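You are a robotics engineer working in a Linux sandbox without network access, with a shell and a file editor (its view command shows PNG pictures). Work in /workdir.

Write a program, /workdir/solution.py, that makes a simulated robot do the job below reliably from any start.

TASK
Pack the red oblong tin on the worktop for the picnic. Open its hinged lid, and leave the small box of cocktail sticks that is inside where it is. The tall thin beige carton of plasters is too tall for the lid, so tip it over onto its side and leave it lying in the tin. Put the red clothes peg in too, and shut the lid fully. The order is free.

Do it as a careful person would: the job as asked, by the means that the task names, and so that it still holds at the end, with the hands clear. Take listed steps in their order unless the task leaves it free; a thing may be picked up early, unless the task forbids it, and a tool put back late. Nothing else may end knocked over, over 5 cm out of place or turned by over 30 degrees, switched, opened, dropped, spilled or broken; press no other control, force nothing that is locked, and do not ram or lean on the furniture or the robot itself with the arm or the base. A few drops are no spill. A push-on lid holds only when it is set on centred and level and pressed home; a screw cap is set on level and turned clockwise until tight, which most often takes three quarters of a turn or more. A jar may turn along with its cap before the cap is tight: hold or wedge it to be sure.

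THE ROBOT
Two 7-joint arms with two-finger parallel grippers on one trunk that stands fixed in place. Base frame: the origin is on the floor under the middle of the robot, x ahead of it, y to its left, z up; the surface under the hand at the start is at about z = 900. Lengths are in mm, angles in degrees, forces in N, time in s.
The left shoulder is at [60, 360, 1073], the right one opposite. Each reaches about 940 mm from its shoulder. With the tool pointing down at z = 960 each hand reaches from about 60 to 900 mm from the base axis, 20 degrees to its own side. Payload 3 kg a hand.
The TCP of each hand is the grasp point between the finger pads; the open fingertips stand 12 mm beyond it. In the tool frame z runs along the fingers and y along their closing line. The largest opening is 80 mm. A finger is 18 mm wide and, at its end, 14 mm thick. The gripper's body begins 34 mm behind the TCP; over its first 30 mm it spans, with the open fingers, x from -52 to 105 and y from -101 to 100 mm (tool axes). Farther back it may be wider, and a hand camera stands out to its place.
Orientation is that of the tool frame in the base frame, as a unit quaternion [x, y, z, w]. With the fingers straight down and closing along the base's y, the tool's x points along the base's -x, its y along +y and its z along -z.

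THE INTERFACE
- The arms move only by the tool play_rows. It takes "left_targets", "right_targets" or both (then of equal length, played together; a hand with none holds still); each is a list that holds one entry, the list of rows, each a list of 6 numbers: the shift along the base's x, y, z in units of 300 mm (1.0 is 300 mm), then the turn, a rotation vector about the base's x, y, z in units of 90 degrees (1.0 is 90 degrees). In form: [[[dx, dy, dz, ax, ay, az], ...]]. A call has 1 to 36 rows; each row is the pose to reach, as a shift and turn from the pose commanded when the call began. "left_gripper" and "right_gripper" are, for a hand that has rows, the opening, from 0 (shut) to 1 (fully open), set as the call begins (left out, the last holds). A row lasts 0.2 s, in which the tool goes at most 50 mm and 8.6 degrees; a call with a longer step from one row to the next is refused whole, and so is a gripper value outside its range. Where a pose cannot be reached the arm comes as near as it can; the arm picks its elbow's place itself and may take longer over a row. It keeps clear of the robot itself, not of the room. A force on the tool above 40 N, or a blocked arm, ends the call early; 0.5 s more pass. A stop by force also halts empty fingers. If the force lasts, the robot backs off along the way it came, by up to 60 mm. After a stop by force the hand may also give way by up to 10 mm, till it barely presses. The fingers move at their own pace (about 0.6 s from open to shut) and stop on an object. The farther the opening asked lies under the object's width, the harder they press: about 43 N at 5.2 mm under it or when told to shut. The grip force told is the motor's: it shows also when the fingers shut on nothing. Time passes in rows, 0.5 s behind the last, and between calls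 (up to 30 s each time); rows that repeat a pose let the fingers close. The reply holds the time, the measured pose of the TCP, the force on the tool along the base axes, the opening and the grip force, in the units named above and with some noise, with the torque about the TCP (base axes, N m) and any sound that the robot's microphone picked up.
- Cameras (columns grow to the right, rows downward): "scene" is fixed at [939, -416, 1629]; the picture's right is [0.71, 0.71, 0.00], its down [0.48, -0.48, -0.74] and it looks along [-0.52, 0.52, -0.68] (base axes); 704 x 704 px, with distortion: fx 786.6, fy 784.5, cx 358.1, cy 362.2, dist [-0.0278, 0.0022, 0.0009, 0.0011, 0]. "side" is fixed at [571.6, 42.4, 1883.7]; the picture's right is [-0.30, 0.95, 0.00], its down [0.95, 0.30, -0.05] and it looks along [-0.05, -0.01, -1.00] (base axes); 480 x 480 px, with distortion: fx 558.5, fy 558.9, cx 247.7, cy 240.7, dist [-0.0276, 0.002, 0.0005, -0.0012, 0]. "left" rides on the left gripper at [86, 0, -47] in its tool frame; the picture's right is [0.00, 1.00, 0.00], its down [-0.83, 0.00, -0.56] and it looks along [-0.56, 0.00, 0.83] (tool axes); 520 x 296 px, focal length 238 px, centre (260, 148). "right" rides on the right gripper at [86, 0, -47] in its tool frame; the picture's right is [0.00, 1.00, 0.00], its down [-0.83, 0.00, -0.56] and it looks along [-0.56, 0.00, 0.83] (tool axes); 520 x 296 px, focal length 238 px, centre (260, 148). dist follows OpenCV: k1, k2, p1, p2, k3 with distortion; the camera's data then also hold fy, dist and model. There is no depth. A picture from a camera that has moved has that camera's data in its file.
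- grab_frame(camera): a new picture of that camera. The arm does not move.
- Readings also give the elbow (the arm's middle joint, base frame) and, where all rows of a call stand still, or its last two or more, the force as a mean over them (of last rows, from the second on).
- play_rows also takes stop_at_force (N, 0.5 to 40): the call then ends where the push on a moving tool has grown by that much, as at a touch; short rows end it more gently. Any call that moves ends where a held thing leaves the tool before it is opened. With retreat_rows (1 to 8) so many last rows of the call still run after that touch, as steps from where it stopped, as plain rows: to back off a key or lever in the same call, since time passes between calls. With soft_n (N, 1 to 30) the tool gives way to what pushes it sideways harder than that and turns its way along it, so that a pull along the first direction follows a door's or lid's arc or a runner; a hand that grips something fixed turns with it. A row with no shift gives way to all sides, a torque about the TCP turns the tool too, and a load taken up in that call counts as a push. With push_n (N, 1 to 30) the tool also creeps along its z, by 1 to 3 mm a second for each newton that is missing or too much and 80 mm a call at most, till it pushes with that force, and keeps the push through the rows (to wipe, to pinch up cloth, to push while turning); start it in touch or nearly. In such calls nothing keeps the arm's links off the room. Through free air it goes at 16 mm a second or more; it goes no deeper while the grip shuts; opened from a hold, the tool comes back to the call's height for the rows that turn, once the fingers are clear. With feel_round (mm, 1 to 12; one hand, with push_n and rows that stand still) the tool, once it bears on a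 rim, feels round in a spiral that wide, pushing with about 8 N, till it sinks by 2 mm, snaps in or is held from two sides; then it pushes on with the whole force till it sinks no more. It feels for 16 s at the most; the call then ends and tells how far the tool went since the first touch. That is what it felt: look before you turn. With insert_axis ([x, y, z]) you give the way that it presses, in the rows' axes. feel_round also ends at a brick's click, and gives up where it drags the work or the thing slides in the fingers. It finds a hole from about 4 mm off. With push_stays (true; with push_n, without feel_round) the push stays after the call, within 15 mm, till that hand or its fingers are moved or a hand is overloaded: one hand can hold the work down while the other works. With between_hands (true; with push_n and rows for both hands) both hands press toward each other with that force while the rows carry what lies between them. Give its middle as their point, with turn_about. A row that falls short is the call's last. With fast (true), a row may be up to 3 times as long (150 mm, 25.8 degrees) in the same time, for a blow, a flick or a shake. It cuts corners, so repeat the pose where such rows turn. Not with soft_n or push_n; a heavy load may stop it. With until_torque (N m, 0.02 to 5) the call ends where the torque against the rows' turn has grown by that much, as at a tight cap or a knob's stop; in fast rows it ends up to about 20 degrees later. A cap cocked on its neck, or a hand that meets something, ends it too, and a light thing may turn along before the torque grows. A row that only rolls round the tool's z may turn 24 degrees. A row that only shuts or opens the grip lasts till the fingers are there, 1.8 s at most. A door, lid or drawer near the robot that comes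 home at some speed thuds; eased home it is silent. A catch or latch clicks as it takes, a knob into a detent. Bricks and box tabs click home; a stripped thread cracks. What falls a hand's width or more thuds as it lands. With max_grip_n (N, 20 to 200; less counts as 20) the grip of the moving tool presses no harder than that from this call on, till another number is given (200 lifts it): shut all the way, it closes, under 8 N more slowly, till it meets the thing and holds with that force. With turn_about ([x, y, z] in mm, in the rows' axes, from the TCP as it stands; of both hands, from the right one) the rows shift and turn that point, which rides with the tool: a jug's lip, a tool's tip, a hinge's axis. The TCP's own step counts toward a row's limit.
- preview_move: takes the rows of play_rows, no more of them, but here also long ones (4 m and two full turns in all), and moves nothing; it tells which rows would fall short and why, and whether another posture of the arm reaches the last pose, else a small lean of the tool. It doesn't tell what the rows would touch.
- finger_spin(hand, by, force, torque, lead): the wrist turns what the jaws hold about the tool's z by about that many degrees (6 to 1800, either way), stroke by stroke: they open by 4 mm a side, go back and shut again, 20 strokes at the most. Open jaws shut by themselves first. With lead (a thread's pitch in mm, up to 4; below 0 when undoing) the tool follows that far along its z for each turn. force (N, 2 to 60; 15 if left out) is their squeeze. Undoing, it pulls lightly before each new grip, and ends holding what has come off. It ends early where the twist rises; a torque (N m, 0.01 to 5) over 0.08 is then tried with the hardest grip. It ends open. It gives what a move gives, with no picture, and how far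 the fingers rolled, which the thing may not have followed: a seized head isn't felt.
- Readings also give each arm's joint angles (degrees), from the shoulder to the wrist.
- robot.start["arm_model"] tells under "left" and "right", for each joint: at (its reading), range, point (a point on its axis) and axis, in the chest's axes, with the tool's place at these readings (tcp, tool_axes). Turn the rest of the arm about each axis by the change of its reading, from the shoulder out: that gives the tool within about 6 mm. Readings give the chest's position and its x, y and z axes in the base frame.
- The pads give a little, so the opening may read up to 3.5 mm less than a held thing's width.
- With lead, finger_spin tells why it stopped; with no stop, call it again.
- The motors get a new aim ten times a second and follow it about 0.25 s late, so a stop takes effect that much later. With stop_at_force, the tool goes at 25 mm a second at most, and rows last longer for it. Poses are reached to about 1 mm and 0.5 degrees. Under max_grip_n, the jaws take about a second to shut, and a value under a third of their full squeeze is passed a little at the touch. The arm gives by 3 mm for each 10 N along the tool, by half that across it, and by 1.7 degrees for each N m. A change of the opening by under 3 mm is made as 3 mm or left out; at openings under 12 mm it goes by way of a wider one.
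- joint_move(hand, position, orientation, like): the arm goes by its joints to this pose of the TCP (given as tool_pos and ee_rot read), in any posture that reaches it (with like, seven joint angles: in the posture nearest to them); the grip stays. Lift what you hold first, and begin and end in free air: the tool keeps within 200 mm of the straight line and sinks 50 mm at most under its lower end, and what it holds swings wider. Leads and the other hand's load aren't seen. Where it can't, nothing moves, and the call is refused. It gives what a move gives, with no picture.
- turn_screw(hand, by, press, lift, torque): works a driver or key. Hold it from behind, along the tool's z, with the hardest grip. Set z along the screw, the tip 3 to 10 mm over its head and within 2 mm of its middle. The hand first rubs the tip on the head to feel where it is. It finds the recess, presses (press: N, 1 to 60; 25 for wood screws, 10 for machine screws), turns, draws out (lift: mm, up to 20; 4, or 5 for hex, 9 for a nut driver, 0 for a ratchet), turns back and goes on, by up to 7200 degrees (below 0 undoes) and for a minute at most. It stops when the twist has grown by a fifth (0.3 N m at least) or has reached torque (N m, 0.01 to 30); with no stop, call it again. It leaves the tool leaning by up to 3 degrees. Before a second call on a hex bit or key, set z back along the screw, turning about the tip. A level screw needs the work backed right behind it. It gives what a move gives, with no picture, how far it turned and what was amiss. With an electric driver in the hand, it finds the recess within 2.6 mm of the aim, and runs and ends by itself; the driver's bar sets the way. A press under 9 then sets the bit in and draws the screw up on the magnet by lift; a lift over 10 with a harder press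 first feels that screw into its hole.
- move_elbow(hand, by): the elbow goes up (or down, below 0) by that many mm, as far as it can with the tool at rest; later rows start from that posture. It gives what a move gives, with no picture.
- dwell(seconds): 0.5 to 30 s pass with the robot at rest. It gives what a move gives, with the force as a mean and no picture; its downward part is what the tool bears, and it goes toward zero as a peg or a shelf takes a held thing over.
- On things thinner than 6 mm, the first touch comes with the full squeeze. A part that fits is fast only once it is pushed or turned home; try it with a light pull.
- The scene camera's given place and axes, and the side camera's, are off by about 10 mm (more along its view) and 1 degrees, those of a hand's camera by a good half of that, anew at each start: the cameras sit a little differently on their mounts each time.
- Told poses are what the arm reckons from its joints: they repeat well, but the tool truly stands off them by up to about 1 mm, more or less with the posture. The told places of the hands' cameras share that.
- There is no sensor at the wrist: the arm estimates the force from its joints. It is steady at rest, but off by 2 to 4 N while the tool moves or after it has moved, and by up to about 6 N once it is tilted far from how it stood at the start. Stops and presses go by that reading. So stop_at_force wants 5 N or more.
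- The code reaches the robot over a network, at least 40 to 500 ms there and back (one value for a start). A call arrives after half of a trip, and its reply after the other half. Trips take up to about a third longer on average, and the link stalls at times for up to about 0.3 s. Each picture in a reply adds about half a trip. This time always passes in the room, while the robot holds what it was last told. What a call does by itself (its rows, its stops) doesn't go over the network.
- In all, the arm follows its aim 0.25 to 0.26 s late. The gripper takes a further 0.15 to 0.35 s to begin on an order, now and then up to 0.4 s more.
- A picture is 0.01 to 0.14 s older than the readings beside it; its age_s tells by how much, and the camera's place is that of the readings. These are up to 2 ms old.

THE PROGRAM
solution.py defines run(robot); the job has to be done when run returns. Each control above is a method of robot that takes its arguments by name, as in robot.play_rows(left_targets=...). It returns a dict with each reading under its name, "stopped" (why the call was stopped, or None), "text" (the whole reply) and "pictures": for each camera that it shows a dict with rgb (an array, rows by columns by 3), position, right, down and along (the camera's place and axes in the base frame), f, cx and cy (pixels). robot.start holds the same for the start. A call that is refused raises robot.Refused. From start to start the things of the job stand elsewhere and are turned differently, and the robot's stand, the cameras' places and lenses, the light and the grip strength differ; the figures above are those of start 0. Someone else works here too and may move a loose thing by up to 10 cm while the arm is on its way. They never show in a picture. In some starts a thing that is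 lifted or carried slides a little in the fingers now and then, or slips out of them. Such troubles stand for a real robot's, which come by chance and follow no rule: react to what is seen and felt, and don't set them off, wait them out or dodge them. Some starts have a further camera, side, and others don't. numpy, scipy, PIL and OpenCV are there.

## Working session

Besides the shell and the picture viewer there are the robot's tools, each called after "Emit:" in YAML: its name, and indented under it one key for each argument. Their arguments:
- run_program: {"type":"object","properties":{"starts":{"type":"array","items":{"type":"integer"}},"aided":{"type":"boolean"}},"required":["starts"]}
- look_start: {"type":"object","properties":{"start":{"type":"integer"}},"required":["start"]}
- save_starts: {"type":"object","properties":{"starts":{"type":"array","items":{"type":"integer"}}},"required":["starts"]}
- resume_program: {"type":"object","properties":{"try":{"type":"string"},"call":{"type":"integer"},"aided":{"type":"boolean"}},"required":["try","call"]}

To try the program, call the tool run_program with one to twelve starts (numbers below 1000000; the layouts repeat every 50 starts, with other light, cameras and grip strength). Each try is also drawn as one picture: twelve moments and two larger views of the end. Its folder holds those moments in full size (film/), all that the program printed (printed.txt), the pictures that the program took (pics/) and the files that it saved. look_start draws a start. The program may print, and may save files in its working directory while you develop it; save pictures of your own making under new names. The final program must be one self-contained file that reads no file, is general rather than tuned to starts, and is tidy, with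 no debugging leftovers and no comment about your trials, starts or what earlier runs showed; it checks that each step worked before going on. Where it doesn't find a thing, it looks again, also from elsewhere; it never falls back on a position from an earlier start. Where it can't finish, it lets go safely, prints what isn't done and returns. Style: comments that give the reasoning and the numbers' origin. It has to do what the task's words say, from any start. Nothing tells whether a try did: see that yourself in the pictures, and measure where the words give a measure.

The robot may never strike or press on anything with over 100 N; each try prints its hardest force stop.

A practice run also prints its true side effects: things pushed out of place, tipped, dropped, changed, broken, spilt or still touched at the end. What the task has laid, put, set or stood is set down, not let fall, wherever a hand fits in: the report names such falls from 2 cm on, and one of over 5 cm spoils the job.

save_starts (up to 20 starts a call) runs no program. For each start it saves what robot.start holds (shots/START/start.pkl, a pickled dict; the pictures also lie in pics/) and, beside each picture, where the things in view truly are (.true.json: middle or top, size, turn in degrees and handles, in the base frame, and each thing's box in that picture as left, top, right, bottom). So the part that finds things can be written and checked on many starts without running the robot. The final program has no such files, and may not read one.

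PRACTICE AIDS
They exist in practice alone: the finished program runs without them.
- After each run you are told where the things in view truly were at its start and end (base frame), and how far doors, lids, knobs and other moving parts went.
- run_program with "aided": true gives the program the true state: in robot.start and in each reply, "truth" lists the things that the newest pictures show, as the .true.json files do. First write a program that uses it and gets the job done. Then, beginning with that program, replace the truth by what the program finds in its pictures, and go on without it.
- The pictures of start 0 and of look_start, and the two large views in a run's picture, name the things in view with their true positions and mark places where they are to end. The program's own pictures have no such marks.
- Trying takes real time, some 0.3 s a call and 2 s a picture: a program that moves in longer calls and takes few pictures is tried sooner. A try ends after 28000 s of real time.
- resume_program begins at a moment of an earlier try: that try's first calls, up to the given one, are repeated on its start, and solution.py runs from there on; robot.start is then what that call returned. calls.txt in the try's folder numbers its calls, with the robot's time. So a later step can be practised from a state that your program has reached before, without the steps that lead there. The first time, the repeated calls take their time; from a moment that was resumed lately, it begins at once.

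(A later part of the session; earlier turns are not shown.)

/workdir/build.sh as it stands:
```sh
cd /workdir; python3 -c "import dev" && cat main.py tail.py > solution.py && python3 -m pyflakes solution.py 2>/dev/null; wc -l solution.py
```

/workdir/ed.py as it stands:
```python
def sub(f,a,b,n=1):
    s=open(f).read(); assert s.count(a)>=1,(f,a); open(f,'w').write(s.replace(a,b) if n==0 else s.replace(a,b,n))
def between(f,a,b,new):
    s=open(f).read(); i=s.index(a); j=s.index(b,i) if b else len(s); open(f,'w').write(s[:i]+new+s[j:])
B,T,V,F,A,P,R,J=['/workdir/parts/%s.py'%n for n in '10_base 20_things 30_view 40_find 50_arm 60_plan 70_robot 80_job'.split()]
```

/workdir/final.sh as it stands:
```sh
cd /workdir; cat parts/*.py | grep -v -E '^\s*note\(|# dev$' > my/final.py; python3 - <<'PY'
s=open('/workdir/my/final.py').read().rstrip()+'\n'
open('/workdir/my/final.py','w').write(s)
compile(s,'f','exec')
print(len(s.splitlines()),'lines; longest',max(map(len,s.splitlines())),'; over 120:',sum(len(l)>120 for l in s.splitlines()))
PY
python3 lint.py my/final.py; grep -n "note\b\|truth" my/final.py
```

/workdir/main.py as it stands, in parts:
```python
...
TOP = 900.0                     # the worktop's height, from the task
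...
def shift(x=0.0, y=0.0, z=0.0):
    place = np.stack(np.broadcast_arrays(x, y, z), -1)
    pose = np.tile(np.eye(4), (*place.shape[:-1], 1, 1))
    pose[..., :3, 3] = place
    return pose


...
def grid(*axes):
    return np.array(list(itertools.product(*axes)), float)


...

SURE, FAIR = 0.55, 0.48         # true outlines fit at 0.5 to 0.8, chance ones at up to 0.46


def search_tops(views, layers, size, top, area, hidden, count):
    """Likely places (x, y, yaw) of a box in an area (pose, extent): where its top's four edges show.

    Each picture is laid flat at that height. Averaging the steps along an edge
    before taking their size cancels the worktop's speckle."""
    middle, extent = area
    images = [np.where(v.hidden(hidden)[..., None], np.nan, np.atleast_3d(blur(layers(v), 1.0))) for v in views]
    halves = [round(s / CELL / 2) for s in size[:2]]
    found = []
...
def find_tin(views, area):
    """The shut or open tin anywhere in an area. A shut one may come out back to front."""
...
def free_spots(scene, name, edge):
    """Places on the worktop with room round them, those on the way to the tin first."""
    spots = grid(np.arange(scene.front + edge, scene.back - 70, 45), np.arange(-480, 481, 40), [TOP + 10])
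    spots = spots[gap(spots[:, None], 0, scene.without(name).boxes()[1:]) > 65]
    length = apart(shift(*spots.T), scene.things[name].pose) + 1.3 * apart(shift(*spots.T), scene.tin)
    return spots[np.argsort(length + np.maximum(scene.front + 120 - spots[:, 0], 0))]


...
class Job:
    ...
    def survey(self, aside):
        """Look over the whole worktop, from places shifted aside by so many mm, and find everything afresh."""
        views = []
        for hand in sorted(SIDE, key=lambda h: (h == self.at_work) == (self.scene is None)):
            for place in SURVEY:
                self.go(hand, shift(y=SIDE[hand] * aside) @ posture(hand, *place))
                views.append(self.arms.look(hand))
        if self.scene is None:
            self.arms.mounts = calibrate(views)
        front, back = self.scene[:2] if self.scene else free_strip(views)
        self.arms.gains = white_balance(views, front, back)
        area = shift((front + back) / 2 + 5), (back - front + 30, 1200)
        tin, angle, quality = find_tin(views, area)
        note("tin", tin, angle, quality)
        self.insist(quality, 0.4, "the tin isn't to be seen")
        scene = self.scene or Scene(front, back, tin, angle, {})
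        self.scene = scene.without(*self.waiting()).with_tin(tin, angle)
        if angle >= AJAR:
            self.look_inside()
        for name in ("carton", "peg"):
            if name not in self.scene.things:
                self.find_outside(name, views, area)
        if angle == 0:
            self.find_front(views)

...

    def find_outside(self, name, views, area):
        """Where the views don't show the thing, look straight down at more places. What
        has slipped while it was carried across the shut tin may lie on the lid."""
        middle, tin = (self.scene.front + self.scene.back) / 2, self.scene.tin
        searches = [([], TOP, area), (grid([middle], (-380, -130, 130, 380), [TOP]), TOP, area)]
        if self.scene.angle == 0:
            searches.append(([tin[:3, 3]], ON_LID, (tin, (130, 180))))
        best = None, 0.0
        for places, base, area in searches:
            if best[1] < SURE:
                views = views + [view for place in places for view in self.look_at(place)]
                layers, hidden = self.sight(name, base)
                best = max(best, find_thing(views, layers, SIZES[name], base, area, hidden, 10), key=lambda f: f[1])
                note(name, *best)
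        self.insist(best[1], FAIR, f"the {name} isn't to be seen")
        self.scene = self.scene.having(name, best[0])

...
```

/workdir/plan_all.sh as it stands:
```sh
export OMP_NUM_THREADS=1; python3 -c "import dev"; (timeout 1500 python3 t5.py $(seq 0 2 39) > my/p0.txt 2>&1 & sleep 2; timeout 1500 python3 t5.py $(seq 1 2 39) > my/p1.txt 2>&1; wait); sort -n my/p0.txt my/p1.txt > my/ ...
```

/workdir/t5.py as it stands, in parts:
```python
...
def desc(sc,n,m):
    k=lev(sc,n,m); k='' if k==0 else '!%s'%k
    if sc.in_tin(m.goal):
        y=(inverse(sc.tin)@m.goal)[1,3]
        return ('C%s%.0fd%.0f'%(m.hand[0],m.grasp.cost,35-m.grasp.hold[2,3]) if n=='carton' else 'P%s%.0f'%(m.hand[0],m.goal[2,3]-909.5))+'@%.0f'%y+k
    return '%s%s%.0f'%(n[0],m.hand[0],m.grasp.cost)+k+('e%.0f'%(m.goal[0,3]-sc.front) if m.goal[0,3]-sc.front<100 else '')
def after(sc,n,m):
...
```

View /workdir/my/a.png

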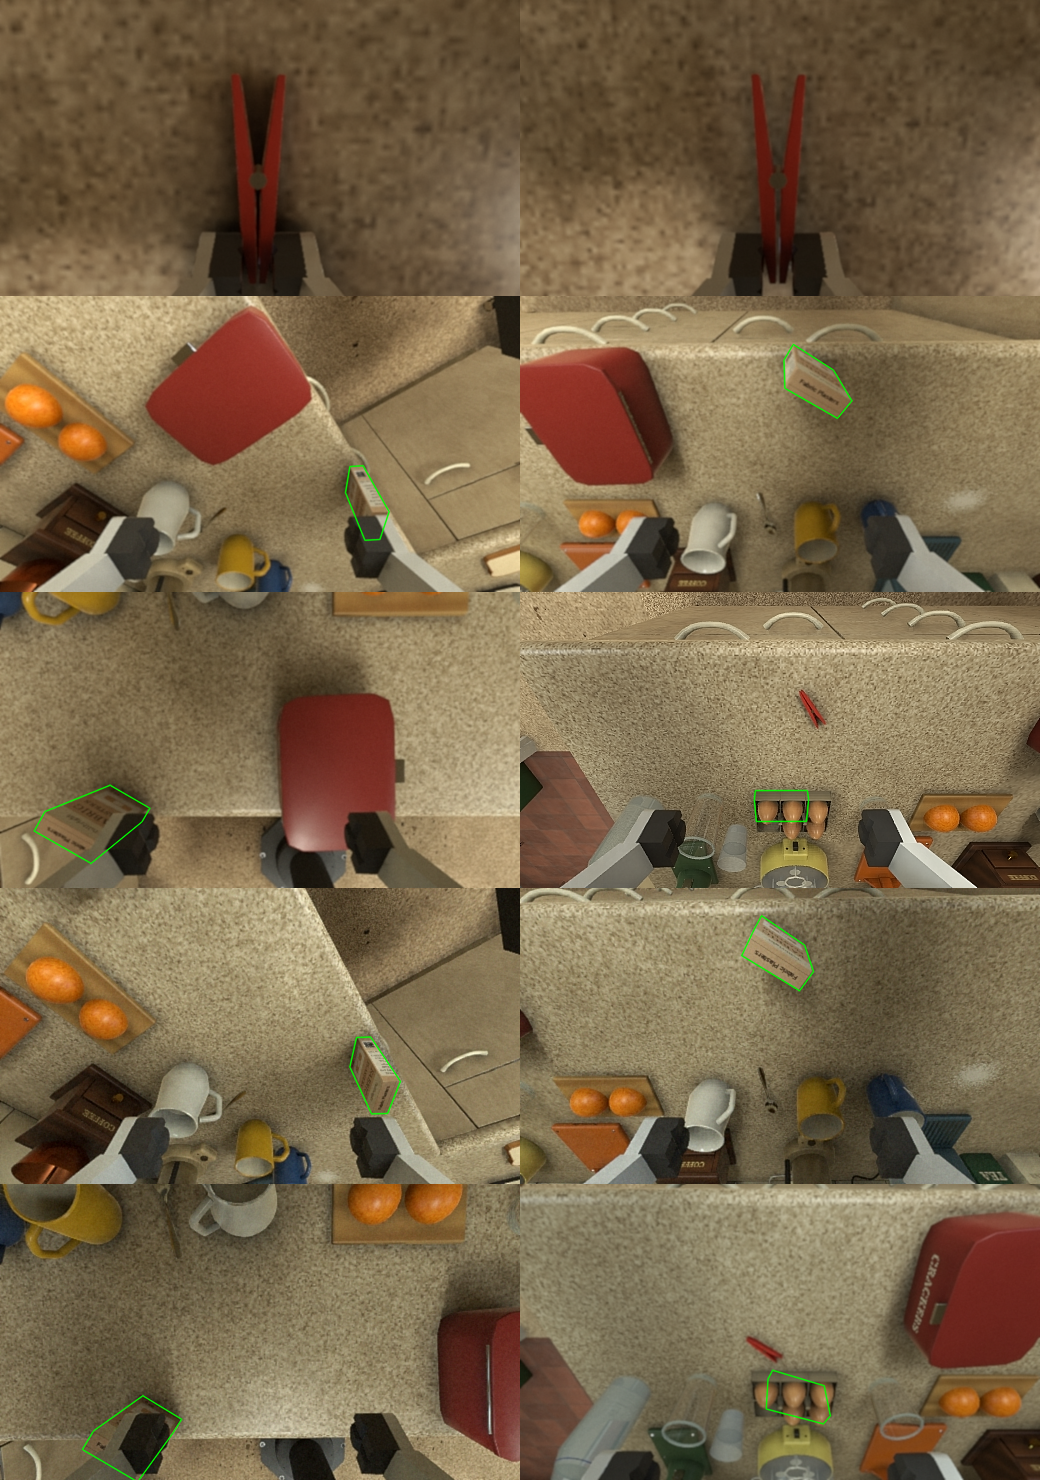

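```bash
cd /workdir && python3 - <<'EOF'
from ed import *
sub(J,'''        area = shift((front + back) / 2 + 5), (back - front + 30, 1200)
        tin, angle, quality = find_tin(views, area)
''','''        tin, angle, quality = find_tin(views, strip_area(front, back))
''')
sub(J,"self.find_outside(name, views, area)","self.find_outside(name, views)")
sub(J,"def find_outside(self, name, views, area):","def find_outside(self, name, views):")
sub(J,'''        middle, tin = (self.scene.front + self.scene.back) / 2, self.scene.tin
        searches = [([], TOP, area), (grid([middle], (-380, -130, 130, 380), [TOP]), TOP, area)]
''','''        front, back, tin = self.scene[:3]
        area = strip_area(front - 10, back + (20 if name == "peg" else -5))     # the egg box passes for a carton
        searches = [([], TOP, area), (grid([(front + back) / 2], (-380, -130, 130, 380), [TOP]), TOP, area)]
''')
sub(F,'''def search_tops(''','''def strip_area(front, back):
    return shift((front + back) / 2), (back - front, 1200)


def search_tops(''')
sub(F,"true outlines fit at 0.5 to 0.8, chance ones at up to 0.46","true outlines fit at 0.5 to 0.8, chance ones at up to 0.46")
sub(P,'''    """Places on the worktop with room round them, those on the way to the tin first."""''',
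'''    """Places on the worktop with room round them. Those come first that are on the way to the
    tin and in the strip's middle, whence a thing that slips won't bounce out of reach."""''')
sub(P,'''np.argsort(length + np.maximum(scene.front + 120 - spots[:, 0], 0))''','''np.argsort(length + 3 * abs(spots[:, 0] - scene.front - 150))''')
EOF
cp my/p.txt my/p_028.txt; sed -i "s/+('e%.0f'%(m.goal\[0,3\]-sc.front) if m.goal\[0,3\]-sc.front<100 else '')/+'e%.0f'%(m.goal[0,3]-sc.front)/" t5.py; time sh plan_all.sh; cut -c1-200 my/p.txt
```

```text
0 (595 -84 52) cr10e150 pl26e150 l-5/180 r-5/0 r0/0 | Pl19@18 Cl0d19@-36 12s
1 (703 23 -175) cl0e150 pr11e150 l5/0 l20/0 l30/180 | Pl19@18 Cl0d22@-36 11s
2 (626 -14 -96) cl0e150 pr21e150 l-5/0 l-5/0 l-5/0 | Pr19@18 Cr0d22@-36 | Pr19@-18 Cr0d22@36 41s
3 (698 -178 67) cl10e150 pr60!2e165 r-5/0 r-5/0 r-5/0 | Pr34@27!1 Cr23d19@-12 34s
4 (566 -116 -164) cl0e150 l0/0 r-5/180 r0/0 | Pr19@18 cr0e150 Cr0d22@-36 42s
5 (590 23 -171) cl10e150 r-5/0 l0/0 l10/0 | Pr19@18 Cl0d22@-36 12s
6 (707 175 -84) cl5e75 cr0e150 pr3e150 l-5/0 l-5/0 l-5/0 | Pl19@18 Cl23d19@-36 | Pl19@-18 Cl23d19@12 51s
7 (656 -20 77) cl10e150 pr30e120 pl26e150 r-5/0 r-5/0 r-5/0 | Pl19@18 Cl0d19@-36 21s
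8 (628 70 -146) cl0e150 pr60!2e165 l-5/0 l-5/0 l5/0 | Pr19@18 Cl0d22@-36 18s
9 (562 -197 -6) cl10e150 pr8e150 r5/0 r-5/0 l-10/0 | Pr19@18 Cr5d19@-36 13s
10 (682 -53 15) cr10e165 pr12e165 r-5/0 r-5/0 r-5/0 | Cl0d15@24 Pr34@-27 | Cl0d15@36 Pr34@-27 89s
11 (597 67 7) cl10e150 pl21e150 r-5/0 l-5/0 r-5/0 | Pl19@18 Cl5d19@-36 10s
12 (576 58 -176) cl0e150 pr8e150 r-5/0 l-5/0 l5/0 | Pr19@18 Cl0d22@-36 13s
13 (593 -261 172) cl10e150 pr17e150 r-10/0 r-5/0 r-5/0 | Pr19@18 Cr0d22@-36 17s
14 (627 34 36) cl5e150 l-5/0 l-5/0 l-5/0 | Pr19@18 Cl5d15@-36 | Pr19@-18 Cl0d15@36 11s
15 (614 -118 -85) cr5e150 pr26e150 r-5/180 r-5/180 l-5/0 | Pr19@18 Cr0d22@-36 24s
16 (682 -39 -122) cr10e150 pr26e105 r0/180 r15/180 r20/180 | Pr19@18 Cr0d22@-36 39s
17 (660 -53 -86) cr0e150 pr3e150 r-5/180 l-15/0 l-5/0 | Pr19@18 Cr0d22@-36 23s
18 (659 58 172) cl5e150 pl3e150 l-5/0 l10/0 l15/0 | Pl19@18 Cl0d22@-36 | Pl19@-18 Cl0d22@36 13s
19 (670 -54 -101) cl10e105 r-5/180 r10/180 l-5/0 | Pr19@18 Cr0d19@-36 28s
20 (663 69 -18) cl0e150 l-5/0 l-5/0 l-5/0 | Pr19@0 Cl5d19@-36 8s
21 (577 46 -173) cl5e150 pr8e150 r-5/0 l-5/0 l5/0 | Pr19@18 Cl0d22@-36 13s
22 (653 -20 -122) cl5e150 pr30!3e135 l-5/0 l-5/0 l15/0 | Pr19@18 Cr0d22@-36 | Pr19@-18 Cr0d22@36 24s
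23 (673 104 -55) cl0e150 pr21e150 l-5/0 l-5/0 l-5/0 | Pr19@-9 Cr0d22@-36 11s
24 (703 33 22) cl5e150 l-10/0 l-10/0 l-5/0 | pr3e150 Pl19@27 Cl5d19@0 14s
25 (651 38 127) cl10e150 pr8e105 l-5/180 l10/180 r30/0 | Pr19@18 Cl0d22@-36 16s
26 (566 9 -180) cl10e150 pr3e150 r-5/0 l0/0 l5/0 | Pl19@18 Cl0d22@-36 | Pl19@-18 Cl0d22@36 18s
27 (639 128 -88) cl0e105 pr8e150 l-5/0 l-5/0 l-5/0 | Pr19@9 Cr0d22@-36 25s
28 (605 62 145) cl10e150 pr8e105 r-5/0 l5/180 r20/0 | Pr19@18 Cl0d22@-36 13s
29 (621 44 -131) cl5e105 pl8e150 l-5/0 l-5/0 l-5/0 | Pr19@18 cl5e120 Cl0d22@-36 81s
30 (668 -67 -11) cr5e150 pl69e120 r-5/0 r-5/0 r-5/0 | Pr20@-9 Cr23d19@-36 | Pr20@-18 Cr23d19@12 17s
31 (565 -141 -91) cl10e150 pr16e150 l-10/0 r-5/180 l-5/0 | Pr19@18 Cr5d15@-36 8s
32 (629 -94 -161) cr5e150 pr11e150 r-5/180 r5/180 r10/0 | Pr19@18 Cl9d19@-36 8s
33 (603 -65 47) cl10e150 l-5/180 l-5/180 l-5/180 | Pr19@18 Cl0d19@-36 9s
34 (676 -96 -125) cl5e105 r-5/180 r10/180 r15/180 | Pr19@18 Cr0d22@-36 | Pr19@-18 Cr0d22@12 18s
35 (620 -89 -122) cr10e150 r-5/180 r0/180 l-5/0 | Pr19@18 Cr0d22@-36 40s
36 (661 74 -2) cl0e150 pr3e150 l-5/0 l-5/0 l-5/0 | Pl20@18 Cl9d15@-36 7s
37 (594 -114 132) cl0e150 pr60e165 pr16e150 r-5/0 r-5/0 r-5/0 | Pr19@18 Cl0d22@-36 36s
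38 (689 12 19) cr0e150 pr21e150 l-10/0 l-10/0 l-5/0 | Pr19@-9 Cl0d15@24 | Pr19@-9 Cl0d15@36 13s
39 (637 -119 82) cl5e150 pr26!3e135 pr8e105 r-5/0 r-5/0 r-5/0 | Pl19@18 Cl5d19@-24 9s
real	7m49.949s
user	14m54.410s
sys	0m8.141s
```

```bash
cd /workdir && sh build.sh && sh final.sh
```

```text
1566 solution.py
1503 lines; longest 120 ; over 120: 0
unused global run
```

Emit:
run_program:
  starts: [239,250,253,256,257,258,260,261,272,279,280,288]
  aided: true

```text
start 239: the program ran to its end; ended at 537 s after 223 calls; force stops 0; side effects: none; picture: runs/029_start239/film.png
truly, at the start (base frame, mm): crackers tin lid middle [637.0, -118.0, 985.0], turned to -0.0 degrees (shut 0.0, open 105.0); fabric plasters box middle [642.0, 415.0, 955.0], turned -124.0 degrees; clothes peg middle [737.0, -251.0, 905.0], turned -52.0 degrees; crackers tin middle [637.0, -119.0, 940.0], turned 172.0 degrees; milk jug middle [840.0, 252.0, 955.0], turned 130.0 degrees; clothes peg jaw middle [730.0, -256.0, 905.0], turned to -0.0 degrees (shut 0.0, open 17.0); egg middle [824.0, -298.0, 931.0], turned 0.0 degrees; yellow mug middle [826.0, 458.0, 948.0], turned 150.0 degrees
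truly, at the end (base frame, mm): crackers tin lid middle [638.0, -116.0, 985.0], turned to -0.0 degrees (shut 0.0, open 105.0); fabric plasters box middle [662.0, -119.0, 939.0], turned 113.0 degrees; crackers tin top [638.0, -117.0, 904.0], turned 171.0 degrees; clothes peg middle [622.0, -103.0, 909.0], turned -91.0 degrees; crackers tin middle [638.0, -117.0, 940.0], turned 171.0 degrees
truly, parts that move: crackers tin lid turns from 0 (shut) to 105 (open) degrees: -0 at the start, -0 to 105 on the way, -0 at the end; clothes peg jaw turns from 0 (shut) to 17 (open) degrees: -0 at the start, -0 to -0 on the way, -0 at the end; coffee mill drawer slides from 0 (shut) to 75 (open) mm: -0 at the start, -0 to -0 on the way, -0 at the end; egg boiler switch turns from 0 (shut) to 30 (open) degrees: -0 at the start, -0 to -0 on the way, -0 at the end; citrus press lever turns from -75 (shut) to 0 (open) degrees: -75 at the start, -75 to -75 on the way, -75 at the end; milk frother button slides from 0 (shut) to 3 (open) mm: -0 at the start, -0 to -0 on the way, -0 at the end; egg boiler lid turns from 0 (shut) to 92 (open) degrees: -0 at the start, -0 to -0 on the way, -0 at the end
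Looking again: the fingers met something on their way to the peg.
Looking again: the fingers met something on their way to the peg.

start 250: the program ran to its end; ended at 435 s after 171 calls; force stops 0; side effects: none; picture: runs/029_start250/film.png
truly, at the start (base frame, mm): crackers tin lid middle [595.0, -84.0, 985.0], turned to -0.0 degrees (shut 0.0, open 105.0); fabric plasters box middle [614.0, 203.0, 955.0], turned -73.0 degrees; clothes peg middle [568.0, -247.0, 905.0], turned 43.0 degrees; crackers tin middle [595.0, -84.0, 940.0], turned 142.0 degrees; clothes peg jaw middle [573.0, -254.0, 905.0], turned to -0.0 degrees (shut 0.0, open 17.0)
truly, at the end (base frame, mm): crackers tin lid middle [599.0, -80.0, 985.0], turned to -0.0 degrees (shut 0.0, open 105.0); fabric plasters box middle [624.0, -104.0, 939.0], turned 109.0 degrees; crackers tin top [598.0, -81.0, 904.0], turned 142.0 degrees; clothes peg middle [586.0, -65.0, 909.0], turned 58.0 degrees; crackers tin middle [598.0, -81.0, 940.0], turned 142.0 degrees
truly, parts that move: crackers tin lid turns from 0 (shut) to 105 (open) degrees: -0 at the start, -0 to 104.6 on the way, -0 at the end; clothes peg jaw turns from 0 (shut) to 17 (open) degrees: -0 at the start, -0 to -0 on the way, -0 at the end; egg boiler switch turns from 0 (shut) to 30 (open) degrees: -0 at the start, -0 to -0 on the way, -0 at the end; coffee mill drawer slides from 0 (shut) to 75 (open) mm: -0 at the start, -0 to -0 on the way, -0 at the end; linen top drawer slides from 0 (shut) to 380 (open) mm: 0 at the start, 0 to 0 on the way, 0 at the end; linen second drawer slides from 0 (shut) to 380 (open) mm: 0 at the start, 0 to 0 on the way, 0 at the end
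Looking again: the fingers met something on their way to the peg.

start 253: the program ran to its end; ended at 371 s after 144 calls; force stops 0; side effects: clothes peg was let fall 3 cm into its place; picture: runs/029_start253/film.png
truly, at the start (base frame, mm): crackers tin lid middle [698.0, -177.0, 985.0], turned to -0.0 degrees (shut 0.0, open 105.0); fabric plasters box middle [741.0, 234.0, 955.0], turned 167.0 degrees; clothes peg middle [786.0, -332.0, 905.0], turned -106.0 degrees; crackers tin middle [698.0, -178.0, 940.0], turned 157.0 degrees; clothes peg jaw middle [778.0, -329.0, 905.0], turned to -0.0 degrees (shut 0.0, open 17.0)
truly, at the end (base frame, mm): crackers tin lid middle [700.0, -173.0, 985.0], turned to -0.0 degrees (shut 0.0, open 105.0); fabric plasters box middle [710.0, -178.0, 939.0], turned 79.0 degrees; clothes peg middle [688.0, -145.0, 909.0], turned -113.0 degrees; crackers tin middle [700.0, -173.0, 940.0], turned 157.0 degrees
truly, parts that move: crackers tin lid turns from 0 (shut) to 105 (open) degrees: -0 at the start, -0 to 104.5 on the way, -0 at the end; clothes peg jaw turns from 0 (shut) to 17 (open) degrees: -0 at the start, -0 to -0 on the way, -0 at the end; milk frother button slides from 0 (shut) to 3 (open) mm: -0 at the start, -0 to -0 on the way, -0 at the end; coffee mill drawer slides from 0 (shut) to 75 (open) mm: -0 at the start, -0 to -0 on the way, -0 at the end; egg boiler switch turns from 0 (shut) to 30 (open) degrees: -0 at the start, -0 to -0 on the way, -0 at the end; egg boiler lid turns from 0 (shut) to 92 (open) degrees: -0 at the start, -0 to -0 on the way, -0 at the end

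start 256: the program ran to its end; ended at 363 s after 163 calls; force stops 0; side effects: none; picture: runs/029_start256/film.png
truly, at the start (base frame, mm): crackers tin lid middle [707.0, 174.0, 985.0], turned to -0.0 degrees (shut 0.0, open 105.0); fabric plasters box middle [670.0, 381.0, 955.0], turned 44.0 degrees; clothes peg middle [710.0, -153.0, 905.0], turned -157.0 degrees; crackers tin middle [707.0, 175.0, 940.0], turned 6.0 degrees
truly, at the end (base frame, mm): crackers tin lid middle [703.0, 168.0, 985.0], turned to -0.0 degrees (shut 0.0, open 105.0); fabric plasters box middle [669.0, 167.0, 939.0], turned 126.0 degrees; clothes peg middle [724.0, 158.0, 909.0], turned 98.0 degrees; crackers tin middle [703.0, 169.0, 940.0], turned 5.0 degrees
truly, parts that move: crackers tin lid turns from 0 (shut) to 105 (open) degrees: -0 at the start, -0 to 104.1 on the way, -0 at the end; clothes peg jaw turns from 0 (shut) to 17 (open) degrees: -0 at the start, -0 to -0 on the way, -0 at the end; linen top drawer slides from 0 (shut) to 380 (open) mm: 0 at the start, 0 to 0 on the way, 0 at the end; egg boiler switch turns from 0 (shut) to 30 (open) degrees: -0 at the start, -0 to -0 on the way, -0 at the end; coffee mill drawer slides from 0 (shut) to 75 (open) mm: -0 at the start, -0 to -0 on the way, -0 at the end; tub drawer slides from 0 (shut) to 380 (open) mm: 0 at the start, 0 to 0 on the way, 0 at the end; linen second drawer slides from 0 (shut) to 380 (open) mm: 0 at the start, 0 to 0 on the way, 0 at the end; coffee mill crank turns from 0 (shut) to 360 (open) degrees: 0 at the start, 0 to 0 on the way, 0 at the end

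start 257: the program ran to its end; ended at 658 s after 239 calls; force stops 0; side effects: none; picture: runs/029_start257/film.png
truly, at the start (base frame, mm): crackers tin lid middle [656.0, -19.0, 985.0], turned to -0.0 degrees (shut 0.0, open 105.0); fabric plasters box middle [694.0, 260.0, 955.0], turned -172.0 degrees; clothes peg middle [780.0, -189.0, 905.0], turned -70.0 degrees; crackers tin middle [656.0, -20.0, 940.0], turned 167.0 degrees
truly, at the end (base frame, mm): crackers tin lid middle [638.0, -97.0, 1045.0], turned to 104.2 degrees (shut 0.0, open 105.0); fabric plasters box middle [691.0, -22.0, 939.0], turned -67.0 degrees; crackers tin top [657.0, -16.0, 904.0], turned 167.0 degrees; clothes peg middle [841.0, -227.0, 905.0], turned -88.0 degrees; crackers tin middle [657.0, -16.0, 940.0], turned 167.0 degrees
truly, parts that move: crackers tin lid turns from 0 (shut) to 105 (open) degrees: -0 at the start, -0 to 104.2 on the way, 104.2 at the end; clothes peg jaw turns from 0 (shut) to 17 (open) degrees: -0 at the start, -0 to -0 on the way, -0 at the end; coffee mill drawer slides from 0 (shut) to 75 (open) mm: -0 at the start, -0 to -0 on the way, -0 at the end; milk frother button slides from 0 (shut) to 3 (open) mm: -0 at the start, -0 to -0 on the way, -0 at the end; egg boiler switch turns from 0 (shut) to 30 (open) degrees: -0 at the start, -0 to -0 on the way, -0 at the end; egg boiler lid turns from 0 (shut) to 92 (open) degrees: -0 at the start, -0 to -0 on the way, -0 at the end
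Looking again: the left hand met something or lost what it held.
Looking again: the peg isn't in the fingers as it should be.
Looking again: the fingers met something on their way to the peg.
Looking again: the fingers met something on their way to the peg.
Not done: packing the peg, shutting the lid on them; no hand can bring the peg into the tin.

start 258: the program ran to its end; ended at 328 s after 141 calls; force stops 0; side effects: none; picture: runs/029_start258/film.png
truly, at the start (base frame, mm): crackers tin lid middle [627.0, 70.0, 985.0], turned to -0.0 degrees (shut 0.0, open 105.0); fabric plasters box middle [675.0, 474.0, 955.0], turned -83.0 degrees; clothes peg middle [728.0, -306.0, 905.0], turned 88.0 degrees; crackers tin middle [628.0, 70.0, 940.0], turned -56.0 degrees
truly, at the end (base frame, mm): crackers tin lid middle [624.0, 67.0, 985.0], turned to -0.0 degrees (shut 0.0, open 105.0); fabric plasters box middle [607.0, 96.0, 939.0], turned -105.0 degrees; clothes peg middle [623.0, 45.0, 909.0], turned 38.0 degrees; crackers tin middle [625.0, 68.0, 940.0], turned -57.0 degrees
truly, parts that move: crackers tin lid turns from 0 (shut) to 105 (open) degrees: -0 at the start, -0 to 105 on the way, -0 at the end; coffee mill crank turns from 0 (shut) to 360 (open) degrees: 0 at the start, 0 to 0 on the way, 0 at the end; coffee mill drawer slides from 0 (shut) to 75 (open) mm: -0 at the start, -0 to -0 on the way, -0 at the end; clothes peg jaw turns from 0 (shut) to 17 (open) degrees: -0 at the start, -0 to -0 on the way, -0 at the end; egg boiler switch turns from 0 (shut) to 30 (open) degrees: -0 at the start, -0 to -0 on the way, -0 at the end; milk frother button slides from 0 (shut) to 3 (open) mm: -0 at the start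, -0 to -0 on the way, -0 at the end; egg boiler lid turns from 0 (shut) to 92 (open) degrees: -0 at the start, -0 to -0 on the way, -0 at the end

start 260: the program ran to its end; ended at 403 s after 138 calls; force stops 0; side effects: clothes peg was let fall 3 cm into its place; picture: runs/029_start260/film.png
truly, at the start (base frame, mm): crackers tin lid middle [683.0, -53.0, 985.0], turned to -0.0 degrees (shut 0.0, open 105.0); fabric plasters box middle [573.0, 234.0, 955.0], turned -129.0 degrees; clothes peg middle [543.0, -160.0, 905.0], turned 142.0 degrees; crackers tin middle [682.0, -53.0, 940.0], turned 105.0 degrees; clothes peg jaw middle [549.0, -153.0, 905.0], turned to -0.0 degrees (shut 0.0, open 17.0); milk jug middle [840.0, 252.0, 955.0], turned 130.0 degrees; egg middle [824.0, -298.0, 931.0], turned 0.0 degrees; egg middle [824.0, -350.0, 931.0], turned 0.0 degrees; yellow mug middle [826.0, 458.0, 948.0], turned 150.0 degrees; juice glass middle [840.0, -170.0, 945.0], turned 0.0 degrees; egg middle [824.0, -402.0, 931.0], turned 0.0 degrees
truly, at the end (base frame, mm): crackers tin lid middle [686.0, -53.0, 985.0], turned to -0.0 degrees (shut 0.0, open 105.0); fabric plasters box middle [678.0, -31.0, 939.0], turned 40.0 degrees; crackers tin top [686.0, -53.0, 904.0], turned 104.0 degrees; clothes peg middle [713.0, -79.0, 909.0], turned -165.0 degrees; crackers tin middle [686.0, -53.0, 940.0], turned 104.0 degrees
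truly, parts that move: crackers tin lid turns from 0 (shut) to 105 (open) degrees: -0 at the start, -0 to 105 on the way, -0 at the end; clothes peg jaw turns from 0 (shut) to 17 (open) degrees: -0 at the start, -0 to -0 on the way, -0 at the end; coffee mill crank turns from 0 (shut) to 360 (open) degrees: 0 at the start, 0 to 0 on the way, 0 at the end; coffee mill drawer slides from 0 (shut) to 75 (open) mm: -0 at the start, -0 to -0 on the way, -0 at the end; egg boiler switch turns from 0 (shut) to 30 (open) degrees: -0 at the start, -0 to -0 on the way, -0 at the end; linen top drawer slides from 0 (shut) to 380 (open) mm: 0 at the start, 0 to 0 on the way, 0 at the end; baking drawer slides from 0 (shut) to 380 (open) mm: 0 at the start, 0 to 0 on the way, 0 at the end; linen second drawer slides from 0 (shut) to 380 (open) mm: 0 at the start, 0 to 0 on the way, 0 at the end

start 261: the program ran to its end; ended at 400 s after 171 calls; force stops 0; side effects: none; picture: runs/029_start261/film.png
truly, at the start (base frame, mm): crackers tin lid middle [598.0, 67.0, 985.0], turned to -0.0 degrees (shut 0.0, open 105.0); fabric plasters box middle [728.0, 255.0, 955.0], turned 72.0 degrees; clothes peg middle [605.0, -121.0, 905.0], turned -157.0 degrees; crackers tin middle [597.0, 67.0, 940.0], turned 97.0 degrees; clothes peg jaw middle [602.0, -113.0, 905.0], turned to -0.0 degrees (shut 0.0, open 17.0); yellow mug middle [826.0, 458.0, 948.0], turned 150.0 degrees
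truly, at the end (base frame, mm): crackers tin lid middle [605.0, 69.0, 985.0], turned to -0.0 degrees (shut 0.0, open 105.0); fabric plasters box middle [609.0, 33.0, 939.0], turned -131.0 degrees; crackers tin top [604.0, 69.0, 904.0], turned 97.0 degrees; clothes peg middle [621.0, 91.0, 909.0], turned 11.0 degrees; crackers tin middle [604.0, 69.0, 940.0], turned 97.0 degrees
truly, parts that move: crackers tin lid turns from 0 (shut) to 105 (open) degrees: -0 at the start, -0 to 104.2 on the way, -0 at the end; clothes peg jaw turns from 0 (shut) to 17 (open) degrees: -0 at the start, -0 to -0 on the way, -0 at the end; coffee mill drawer slides from 0 (shut) to 75 (open) mm: -0 at the start, -0 to -0 on the way, -0 at the end; egg boiler switch turns from 0 (shut) to 30 (open) degrees: -0 at the start, -0 to -0 on the way, -0 at the end; linen top drawer slides from 0 (shut) to 380 (open) mm: 0 at the start, 0 to 0 on the way, 0 at the end; baking drawer slides from 0 (shut) to 380 (open) mm: 0 at the start, 0 to 0 on the way, 0 at the end; milk frother button slides from 0 (shut) to 3 (open) mm: -0 at the start, -0 to -0 on the way, -0 at the end; linen second drawer slides from 0 (shut) to 380 (open) mm: 0 at the start, 0 to 0 on the way, 0 at the end
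Looking again: the peg isn't where it was.

start 272: the program ran to its end; ended at 461 s after 206 calls; force stops 0; side effects: none; picture: runs/029_start272/film.png
truly, at the start (base frame, mm): crackers tin lid middle [653.0, -21.0, 985.0], turned to -0.0 degrees (shut 0.0, open 105.0); fabric plasters box middle [628.0, 132.0, 955.0], turned 111.0 degrees; clothes peg middle [753.0, -444.0, 905.0], turned 115.0 degrees; crackers tin middle [653.0, -20.0, 940.0], turned -32.0 degrees
truly, at the end (base frame, mm): crackers tin lid middle [651.0, -23.0, 985.0], turned to -0.0 degrees (shut 0.0, open 105.0); fabric plasters box middle [622.0, -4.0, 939.0], turned -96.0 degrees; crackers tin top [651.0, -22.0, 904.0], turned -32.0 degrees; clothes peg middle [666.0, -37.0, 909.0], turned -114.0 degrees; crackers tin middle [651.0, -22.0, 940.0], turned -32.0 degrees
truly, parts that move: crackers tin lid turns from 0 (shut) to 105 (open) degrees: -0 at the start, -0 to 105 on the way, -0 at the end; clothes peg jaw turns from 0 (shut) to 17 (open) degrees: -0 at the start, -0 to -0 on the way, -0 at the end; citrus press lever turns from -75 (shut) to 0 (open) degrees: -75 at the start, -75 to -75 on the way, -75 at the end; egg boiler switch turns from 0 (shut) to 30 (open) degrees: -0 at the start, -0 to -0 on the way, -0 at the end; coffee mill drawer slides from 0 (shut) to 75 (open) mm: -0 at the start, -0 to -0 on the way, -0 at the end; coffee mill crank turns from 0 (shut) to 360 (open) degrees: 0 at the start, 0 to 0 on the way, 0 at the end; egg boiler lid turns from 0 (shut) to 92 (open) degrees: -0 at the start, -0 to -0 on the way, -0 at the end; milk frother button slides from 0 (shut) to 3 (open) mm: -0 at the start, -0 to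 -0 on the way, -0 at the end
Looking again: the right hand met something or lost what it held.

start 279: the program ran to its end; ended at 494 s after 188 calls; force stops 0; side effects: none; picture: runs/029_start279/film.png
truly, at the start (base frame, mm): crackers tin lid middle [621.0, 44.0, 985.0], turned to -0.0 degrees (shut 0.0, open 105.0); fabric plasters box middle [527.0, 229.0, 955.0], turned -102.0 degrees; clothes peg middle [576.0, -118.0, 905.0], turned -162.0 degrees; crackers tin middle [621.0, 44.0, 940.0], turned -41.0 degrees; clothes peg jaw middle [575.0, -110.0, 905.0], turned to -0.0 degrees (shut 0.0, open 17.0); juice glass middle [840.0, -170.0, 945.0], turned 0.0 degrees
truly, at the end (base frame, mm): crackers tin lid middle [619.0, 42.0, 985.0], turned to -0.0 degrees (shut 0.0, open 105.0); fabric plasters box middle [594.0, 66.0, 939.0], turned -96.0 degrees; clothes peg middle [622.0, 23.0, 909.0], turned 49.0 degrees; crackers tin middle [620.0, 42.0, 940.0], turned -41.0 degrees
truly, parts that move: crackers tin lid turns from 0 (shut) to 105 (open) degrees: -0 at the start, -0 to 105 on the way, -0 at the end; clothes peg jaw turns from 0 (shut) to 17 (open) degrees: -0 at the start, -0 to -0 on the way, -0 at the end; coffee mill drawer slides from 0 (shut) to 75 (open) mm: -0 at the start, -0 to -0 on the way, -0 at the end; egg boiler switch turns from 0 (shut) to 30 (open) degrees: -0 at the start, -0 to -0 on the way, -0 at the end; linen top drawer slides from 0 (shut) to 380 (open) mm: 0 at the start, 0 to 0 on the way, 0 at the end; baking drawer slides from 0 (shut) to 380 (open) mm: 0 at the start, 0 to 0 on the way, 0 at the end; linen second drawer slides from 0 (shut) to 380 (open) mm: 0 at the start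, 0 to 0 on the way, 0 at the end; tub drawer slides from 0 (shut) to 380 (open) mm: 0 at the start, 0 to 0 on the way, 0 at the end
Looking again: the peg isn't where it was.

start 280: the program ran to its end; ended at 429 s after 184 calls; force stops 0; side effects: none; picture: runs/029_start280/film.png
truly, at the start (base frame, mm): crackers tin lid middle [669.0, -67.0, 985.0], turned to -0.0 degrees (shut 0.0, open 105.0); fabric plasters box middle [636.0, 353.0, 955.0], turned -100.0 degrees; clothes peg middle [559.0, -74.0, 905.0], turned -94.0 degrees; crackers tin middle [668.0, -67.0, 940.0], turned 79.0 degrees; clothes peg jaw middle [551.0, -73.0, 905.0], turned to -0.0 degrees (shut 0.0, open 17.0)
truly, at the end (base frame, mm): crackers tin lid middle [670.0, -67.0, 985.0], turned to -0.0 degrees (shut 0.0, open 105.0); fabric plasters box middle [671.0, -54.0, 939.0], turned 22.0 degrees; crackers tin top [669.0, -67.0, 904.0], turned 79.0 degrees; clothes peg middle [669.0, -89.0, 909.0], turned -5.0 degrees; crackers tin middle [669.0, -67.0, 940.0], turned 79.0 degrees
truly, parts that move: crackers tin lid turns from 0 (shut) to 105 (open) degrees: -0 at the start, -0 to 104.5 on the way, -0 at the end; clothes peg jaw turns from 0 (shut) to 17 (open) degrees: -0 at the start, -0 to -0 on the way, -0 at the end; coffee mill crank turns from 0 (shut) to 360 (open) degrees: 0 at the start, 0 to 0 on the way, 0 at the end; coffee mill drawer slides from 0 (shut) to 75 (open) mm: -0 at the start, -0 to -0 on the way, -0 at the end; egg boiler switch turns from 0 (shut) to 30 (open) degrees: -0 at the start, -0 to -0 on the way, -0 at the end; linen top drawer slides from 0 (shut) to 380 (open) mm: 0 at the start, 0 to 0 on the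 way, 0 at the end; baking drawer slides from 0 (shut) to 380 (open) mm: 0 at the start, 0 to 0 on the way, 0 at the end; linen second drawer slides from 0 (shut) to 380 (open) mm: 0 at the start, 0 to 0 on the way, 0 at the end
Looking again: the left hand met something or lost what it held.

start 288: the program ran to its end; ended at 494 s after 191 calls; force stops 0; side effects: none; picture: runs/029_start288/film.png
truly, at the start (base frame, mm): crackers tin lid middle [690.0, 12.0, 985.0], turned to -0.0 degrees (shut 0.0, open 105.0); fabric plasters box middle [581.0, 183.0, 955.0], turned -52.0 degrees; clothes peg middle [774.0, -163.0, 905.0], turned 45.0 degrees; crackers tin middle [689.0, 12.0, 940.0], turned 109.0 degrees
truly, at the end (base frame, mm): crackers tin lid middle [690.0, 13.0, 985.0], turned to -0.0 degrees (shut 0.0, open 105.0); fabric plasters box middle [695.0, -9.0, 939.0], turned 82.0 degrees; clothes peg middle [687.0, 33.0, 909.0], turned 21.0 degrees; crackers tin middle [689.0, 12.0, 940.0], turned 108.0 degrees
truly, parts that move: crackers tin lid turns from 0 (shut) to 105 (open) degrees: -0 at the start, -0 to 104.8 on the way, -0 at the end; clothes peg jaw turns from 0 (shut) to 17 (open) degrees: -0 at the start, -0 to -0 on the way, -0 at the end; linen top drawer slides from 0 (shut) to 380 (open) mm: 0 at the start, 0 to 0 on the way, 0 at the end; baking drawer slides from 0 (shut) to 380 (open) mm: 0 at the start, 0 to 0 on the way, 0 at the end; coffee mill drawer slides from 0 (shut) to 75 (open) mm: -0 at the start, -0 to -0 on the way, -0 at the end; linen second drawer slides from 0 (shut) to 380 (open) mm: 0 at the start, 0 to 0 on the way, 0 at the end; egg boiler lid turns from 0 (shut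) to 92 (open) degrees: -0 at the start, -0 to -0 on the way, -0 at the end; citrus press lever turns from -75 (shut) to 0 (open) degrees: -75 at the start, -75 to -75 on the way, -75 at the end
Looking again: the peg isn't where it was.
```

```bash
cd /workdir; grep -v -E 'shows|inside (carton|sticks)' runs/029_start257/log.txt | cut -c1-190; for r in 239 250; do echo == $r; grep -v shows runs/029_start$r/log.txt | grep -B3 -A4 MISHAP | cut -c1-190; done
```

```text
   34 v7 tin (656.1 -20.7 900.0|-103.2 p-0.0) 0.00 0.61
   34 v7 carton (695.1 259.3 955.0|8.3 p-0.0)h110 0.60
   34 v7 peg (776.2 -191.0 905.5|-69.9 p-0.0)h11 0.73
   34 v7 lettering [0.03 0.17]
   70 v7 move carton left (714.0 120.0 935.0|-45.0 p-90.0) 10.00 (685.7 148.3 955.0|-45.0 p-75.0)
   76 v8 carton (693.6 259.6 955.0|7.5 p-0.0)h110 0.88 (693.5 259.4 955.0|7.5 p-0.0)h110 0.88
   84 v9 width 24.40 25
   86 v10 width 24.40 25
   87 v10 call 34 STOP {}
   94 v10 MISHAP the left hand met something or lost what it held
  131 v18 tin (656.1 -20.7 900.0|-103.4 p-0.0) 0.00 0.59
  131 v18 carton (787.4 195.3 912.5|174.9 p-0.0)h25 0.64
  131 v18 peg (776.2 -191.0 905.5|-69.9 p-0.0)h11 0.75
  131 v18 lettering [0.03 0.16]
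  169 v18 move carton left (714.0 120.0 955.0|-90.0 p-90.0) 10.00 (714.0 126.5 995.0|-90.0 p-75.0)
  173 v19 carton (788.4 195.5 912.5|174.3 p-0.0)h25 0.67 (788.3 195.7 912.5|174.6 p-0.0)h25 0.68
  181 v20 width 68.90 70
  183 v21 width 68.90 70
  196 v22 width 68.90 70
  198 v22 put short 0.64 None
  204 v23 carton (713.2 118.2 955.0|2.1 p-0.0)h110 0.54 (650.8 158.5 955.0|172.8 p-0.0)h110 0.32
  204 v23 move carton left (714.0 120.0 935.0|83.6 p90.0) 10.00 (698.7 157.0 955.0|-67.5 p-75.0)
  212 v24 carton (714.2 119.2 955.0|0.4 p-0.0)h110 0.71 (714.2 119.2 955.0|0.4 p-0.0)h110 0.71
  220 v25 width 24.40 25
  222 v26 width 24.40 25
  234 v27 width 24.40 25
  236 v27 put short 0.81 None
  243 v28 carton (714.2 119.8 935.0|112.0 p-0.0)h70 0.80 (714.3 119.7 935.0|112.0 p-0.0)h70 0.80
  256 v28 move peg right (639.0 280.0 905.5|45.0 p-0.0) 26.00 (634.8 275.8 915.6|-135.0 p20.0)
  260 v29 peg (777.5 -192.3 905.5|-69.9 p-0.0)h11 0.72 (777.4 -192.1 905.5|-69.9 p-0.0)h11 0.72
  270 v30 width 0.00 12
  276 v30 MISHAP the peg isn't in the fingers as it should be
  310 v38 tin (656.1 -20.4 900.0|-102.9 p-0.0) 0.00 0.59
  310 v38 carton (714.1 120.6 935.0|112.2 p-0.0)h70 0.77
  310 v38 peg (837.2 -227.3 905.5|-88.4 p-0.0)h11 0.72
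  310 v38 lettering [0.03 0.17]
  351 v38 move peg right (699.0 -200.0 905.5|67.5 p-0.0) 65.00 (699.0 -200.0 915.6|-22.5 p20.0)
  357 v39 peg (838.2 -226.8 905.5|-88.4 p-0.0)h11 0.73 (838.0 -226.8 905.5|-87.0 p-0.0)h11 0.71
  357 v39 call 142 STOP {}
  366 v39 MISHAP the fingers met something on their way to the peg
  399 v47 tin (656.1 -20.7 900.0|-103.2 p-0.0) 0.00 0.61
  399 v47 carton (714.1 120.3 935.0|112.2 p-0.0)h70 0.75
  399 v47 peg (837.2 -227.3 905.5|-88.0 p-0.0)h11 0.74
  399 v47 lettering [0.03 0.17]
  435 v47 move peg right (699.0 -200.0 905.5|67.5 p-0.0) 65.00 (699.0 -200.0 915.6|-22.5 p20.0)
  439 v48 peg (838.0 -226.8 905.5|-88.4 p-0.0)h11 0.73 (838.0 -227.0 905.5|-87.0 p-0.0)h11 0.71
  439 v48 call 171 STOP {}
  449 v48 MISHAP the fingers met something on their way to the peg
  481 v56 tin (656.1 -20.2 900.0|-103.2 p-0.0) 0.00 0.58
  481 v56 carton (714.1 120.6 935.0|112.2 p-0.0)h70 0.74
  481 v56 peg (837.2 -226.8 905.5|-88.4 p-0.0)h11 0.74
  481 v56 lettering [0.03 0.17]
  519 v56 lid right -5.00 0.00
  553 v57 tin (654.6 -21.2 900.0|77.4 p-0.0) 0.00 0.60
  568 v57 lid short 0.82 28.00 None
  572 v57 lid right -5.00 0.00
  574 v58 tin (657.6 -16.2 900.0|76.5 p-0.0) 71.00 0.58
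  583 v58 push None
  587 v59 tin (656.6 -15.7 900.0|77.1 p-0.0) 103.40 0.55
  612 v59 move carton left (691.6 -23.7 939.0|77.1 p-0.0) 0.00 (691.6 -23.7 952.0|77.1 p-0.0)
  617 v60 carton (714.4 119.6 935.0|112.2 p-0.0)h70 0.77 (710.8 128.3 935.0|112.2 p-0.0)h70 0.62
  625 v61 width 24.40 25
  627 v62 width 24.40 25
  633 v63 width 24.40 25
  633 v63 tin (658.1 -17.2 900.0|76.5 p-0.0) 102.50 0.39
  639 v63 put short 0.99 None
  648 v64 tin (656.6 -17.2 900.0|77.1 p-0.0) 101.90 0.57
  658 v64 cpu 353.28
== 239
  117 v12 move peg right (651.0 -280.0 905.5|90.0 p-0.0) 17.00 (651.0 -286.0 915.6|-90.0 p-20.0)
  122 v13 peg (734.0 -253.9 905.5|-51.7 p-0.0)h11 0.75 (734.0 -253.9 905.5|-51.7 p-0.0)h11 0.75
  122 v13 call 49 STOP {}
  130 v13 MISHAP the fingers met something on their way to the peg
  165 v21 tin (637.0 -119.6 900.0|-98.1 p-0.0) 0.00 0.68
  165 v21 carton (665.8 80.0 935.0|90.5 p-0.0)h70 0.79
  165 v21 peg (733.5 -254.4 905.5|-52.1 p-0.0)h11 0.76
  165 v21 lettering [0.02 0.29]
  200 v21 move peg right (651.0 -280.0 905.5|90.0 p-0.0) 17.00 (651.0 -286.0 915.6|-90.0 p-20.0)
  205 v22 peg (733.8 -254.2 905.5|-51.7 p-0.0)h11 0.75 (733.8 -254.2 905.5|-51.7 p-0.0)h11 0.75
  205 v22 call 79 STOP {}
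  213 v22 MISHAP the fingers met something on their way to the peg
  247 v30 tin (637.0 -119.9 900.0|-98.3 p-0.0) 0.00 0.64
  247 v30 carton (666.2 79.5 935.0|90.0 p-0.0)h70 0.79
  247 v30 peg (733.3 -254.1 905.5|-52.1 p-0.0)h11 0.74
  247 v30 lettering [0.02 0.28]
== 250
  114 v12 move peg left (668.0 240.0 905.5|67.5 p-0.0) 26.00 (665.7 234.5 915.6|67.5 p-20.0)
  123 v13 peg (572.3 -248.6 905.5|43.4 p-0.0)h11 0.60 (572.7 -248.3 905.5|43.4 p-0.0)h11 0.60
  123 v13 call 47 STOP {}
  134 v13 MISHAP the fingers met something on their way to the peg
  178 v21 tin (594.5 -84.7 900.0|-127.8 p-0.0) 0.00 0.60
  178 v21 carton (668.9 37.6 935.0|134.7 p-0.0)h70 0.70
  178 v21 peg (575.9 -304.3 905.5|59.2 p-0.0)h11 0.71
  178 v21 lettering [0.02 0.15]
```

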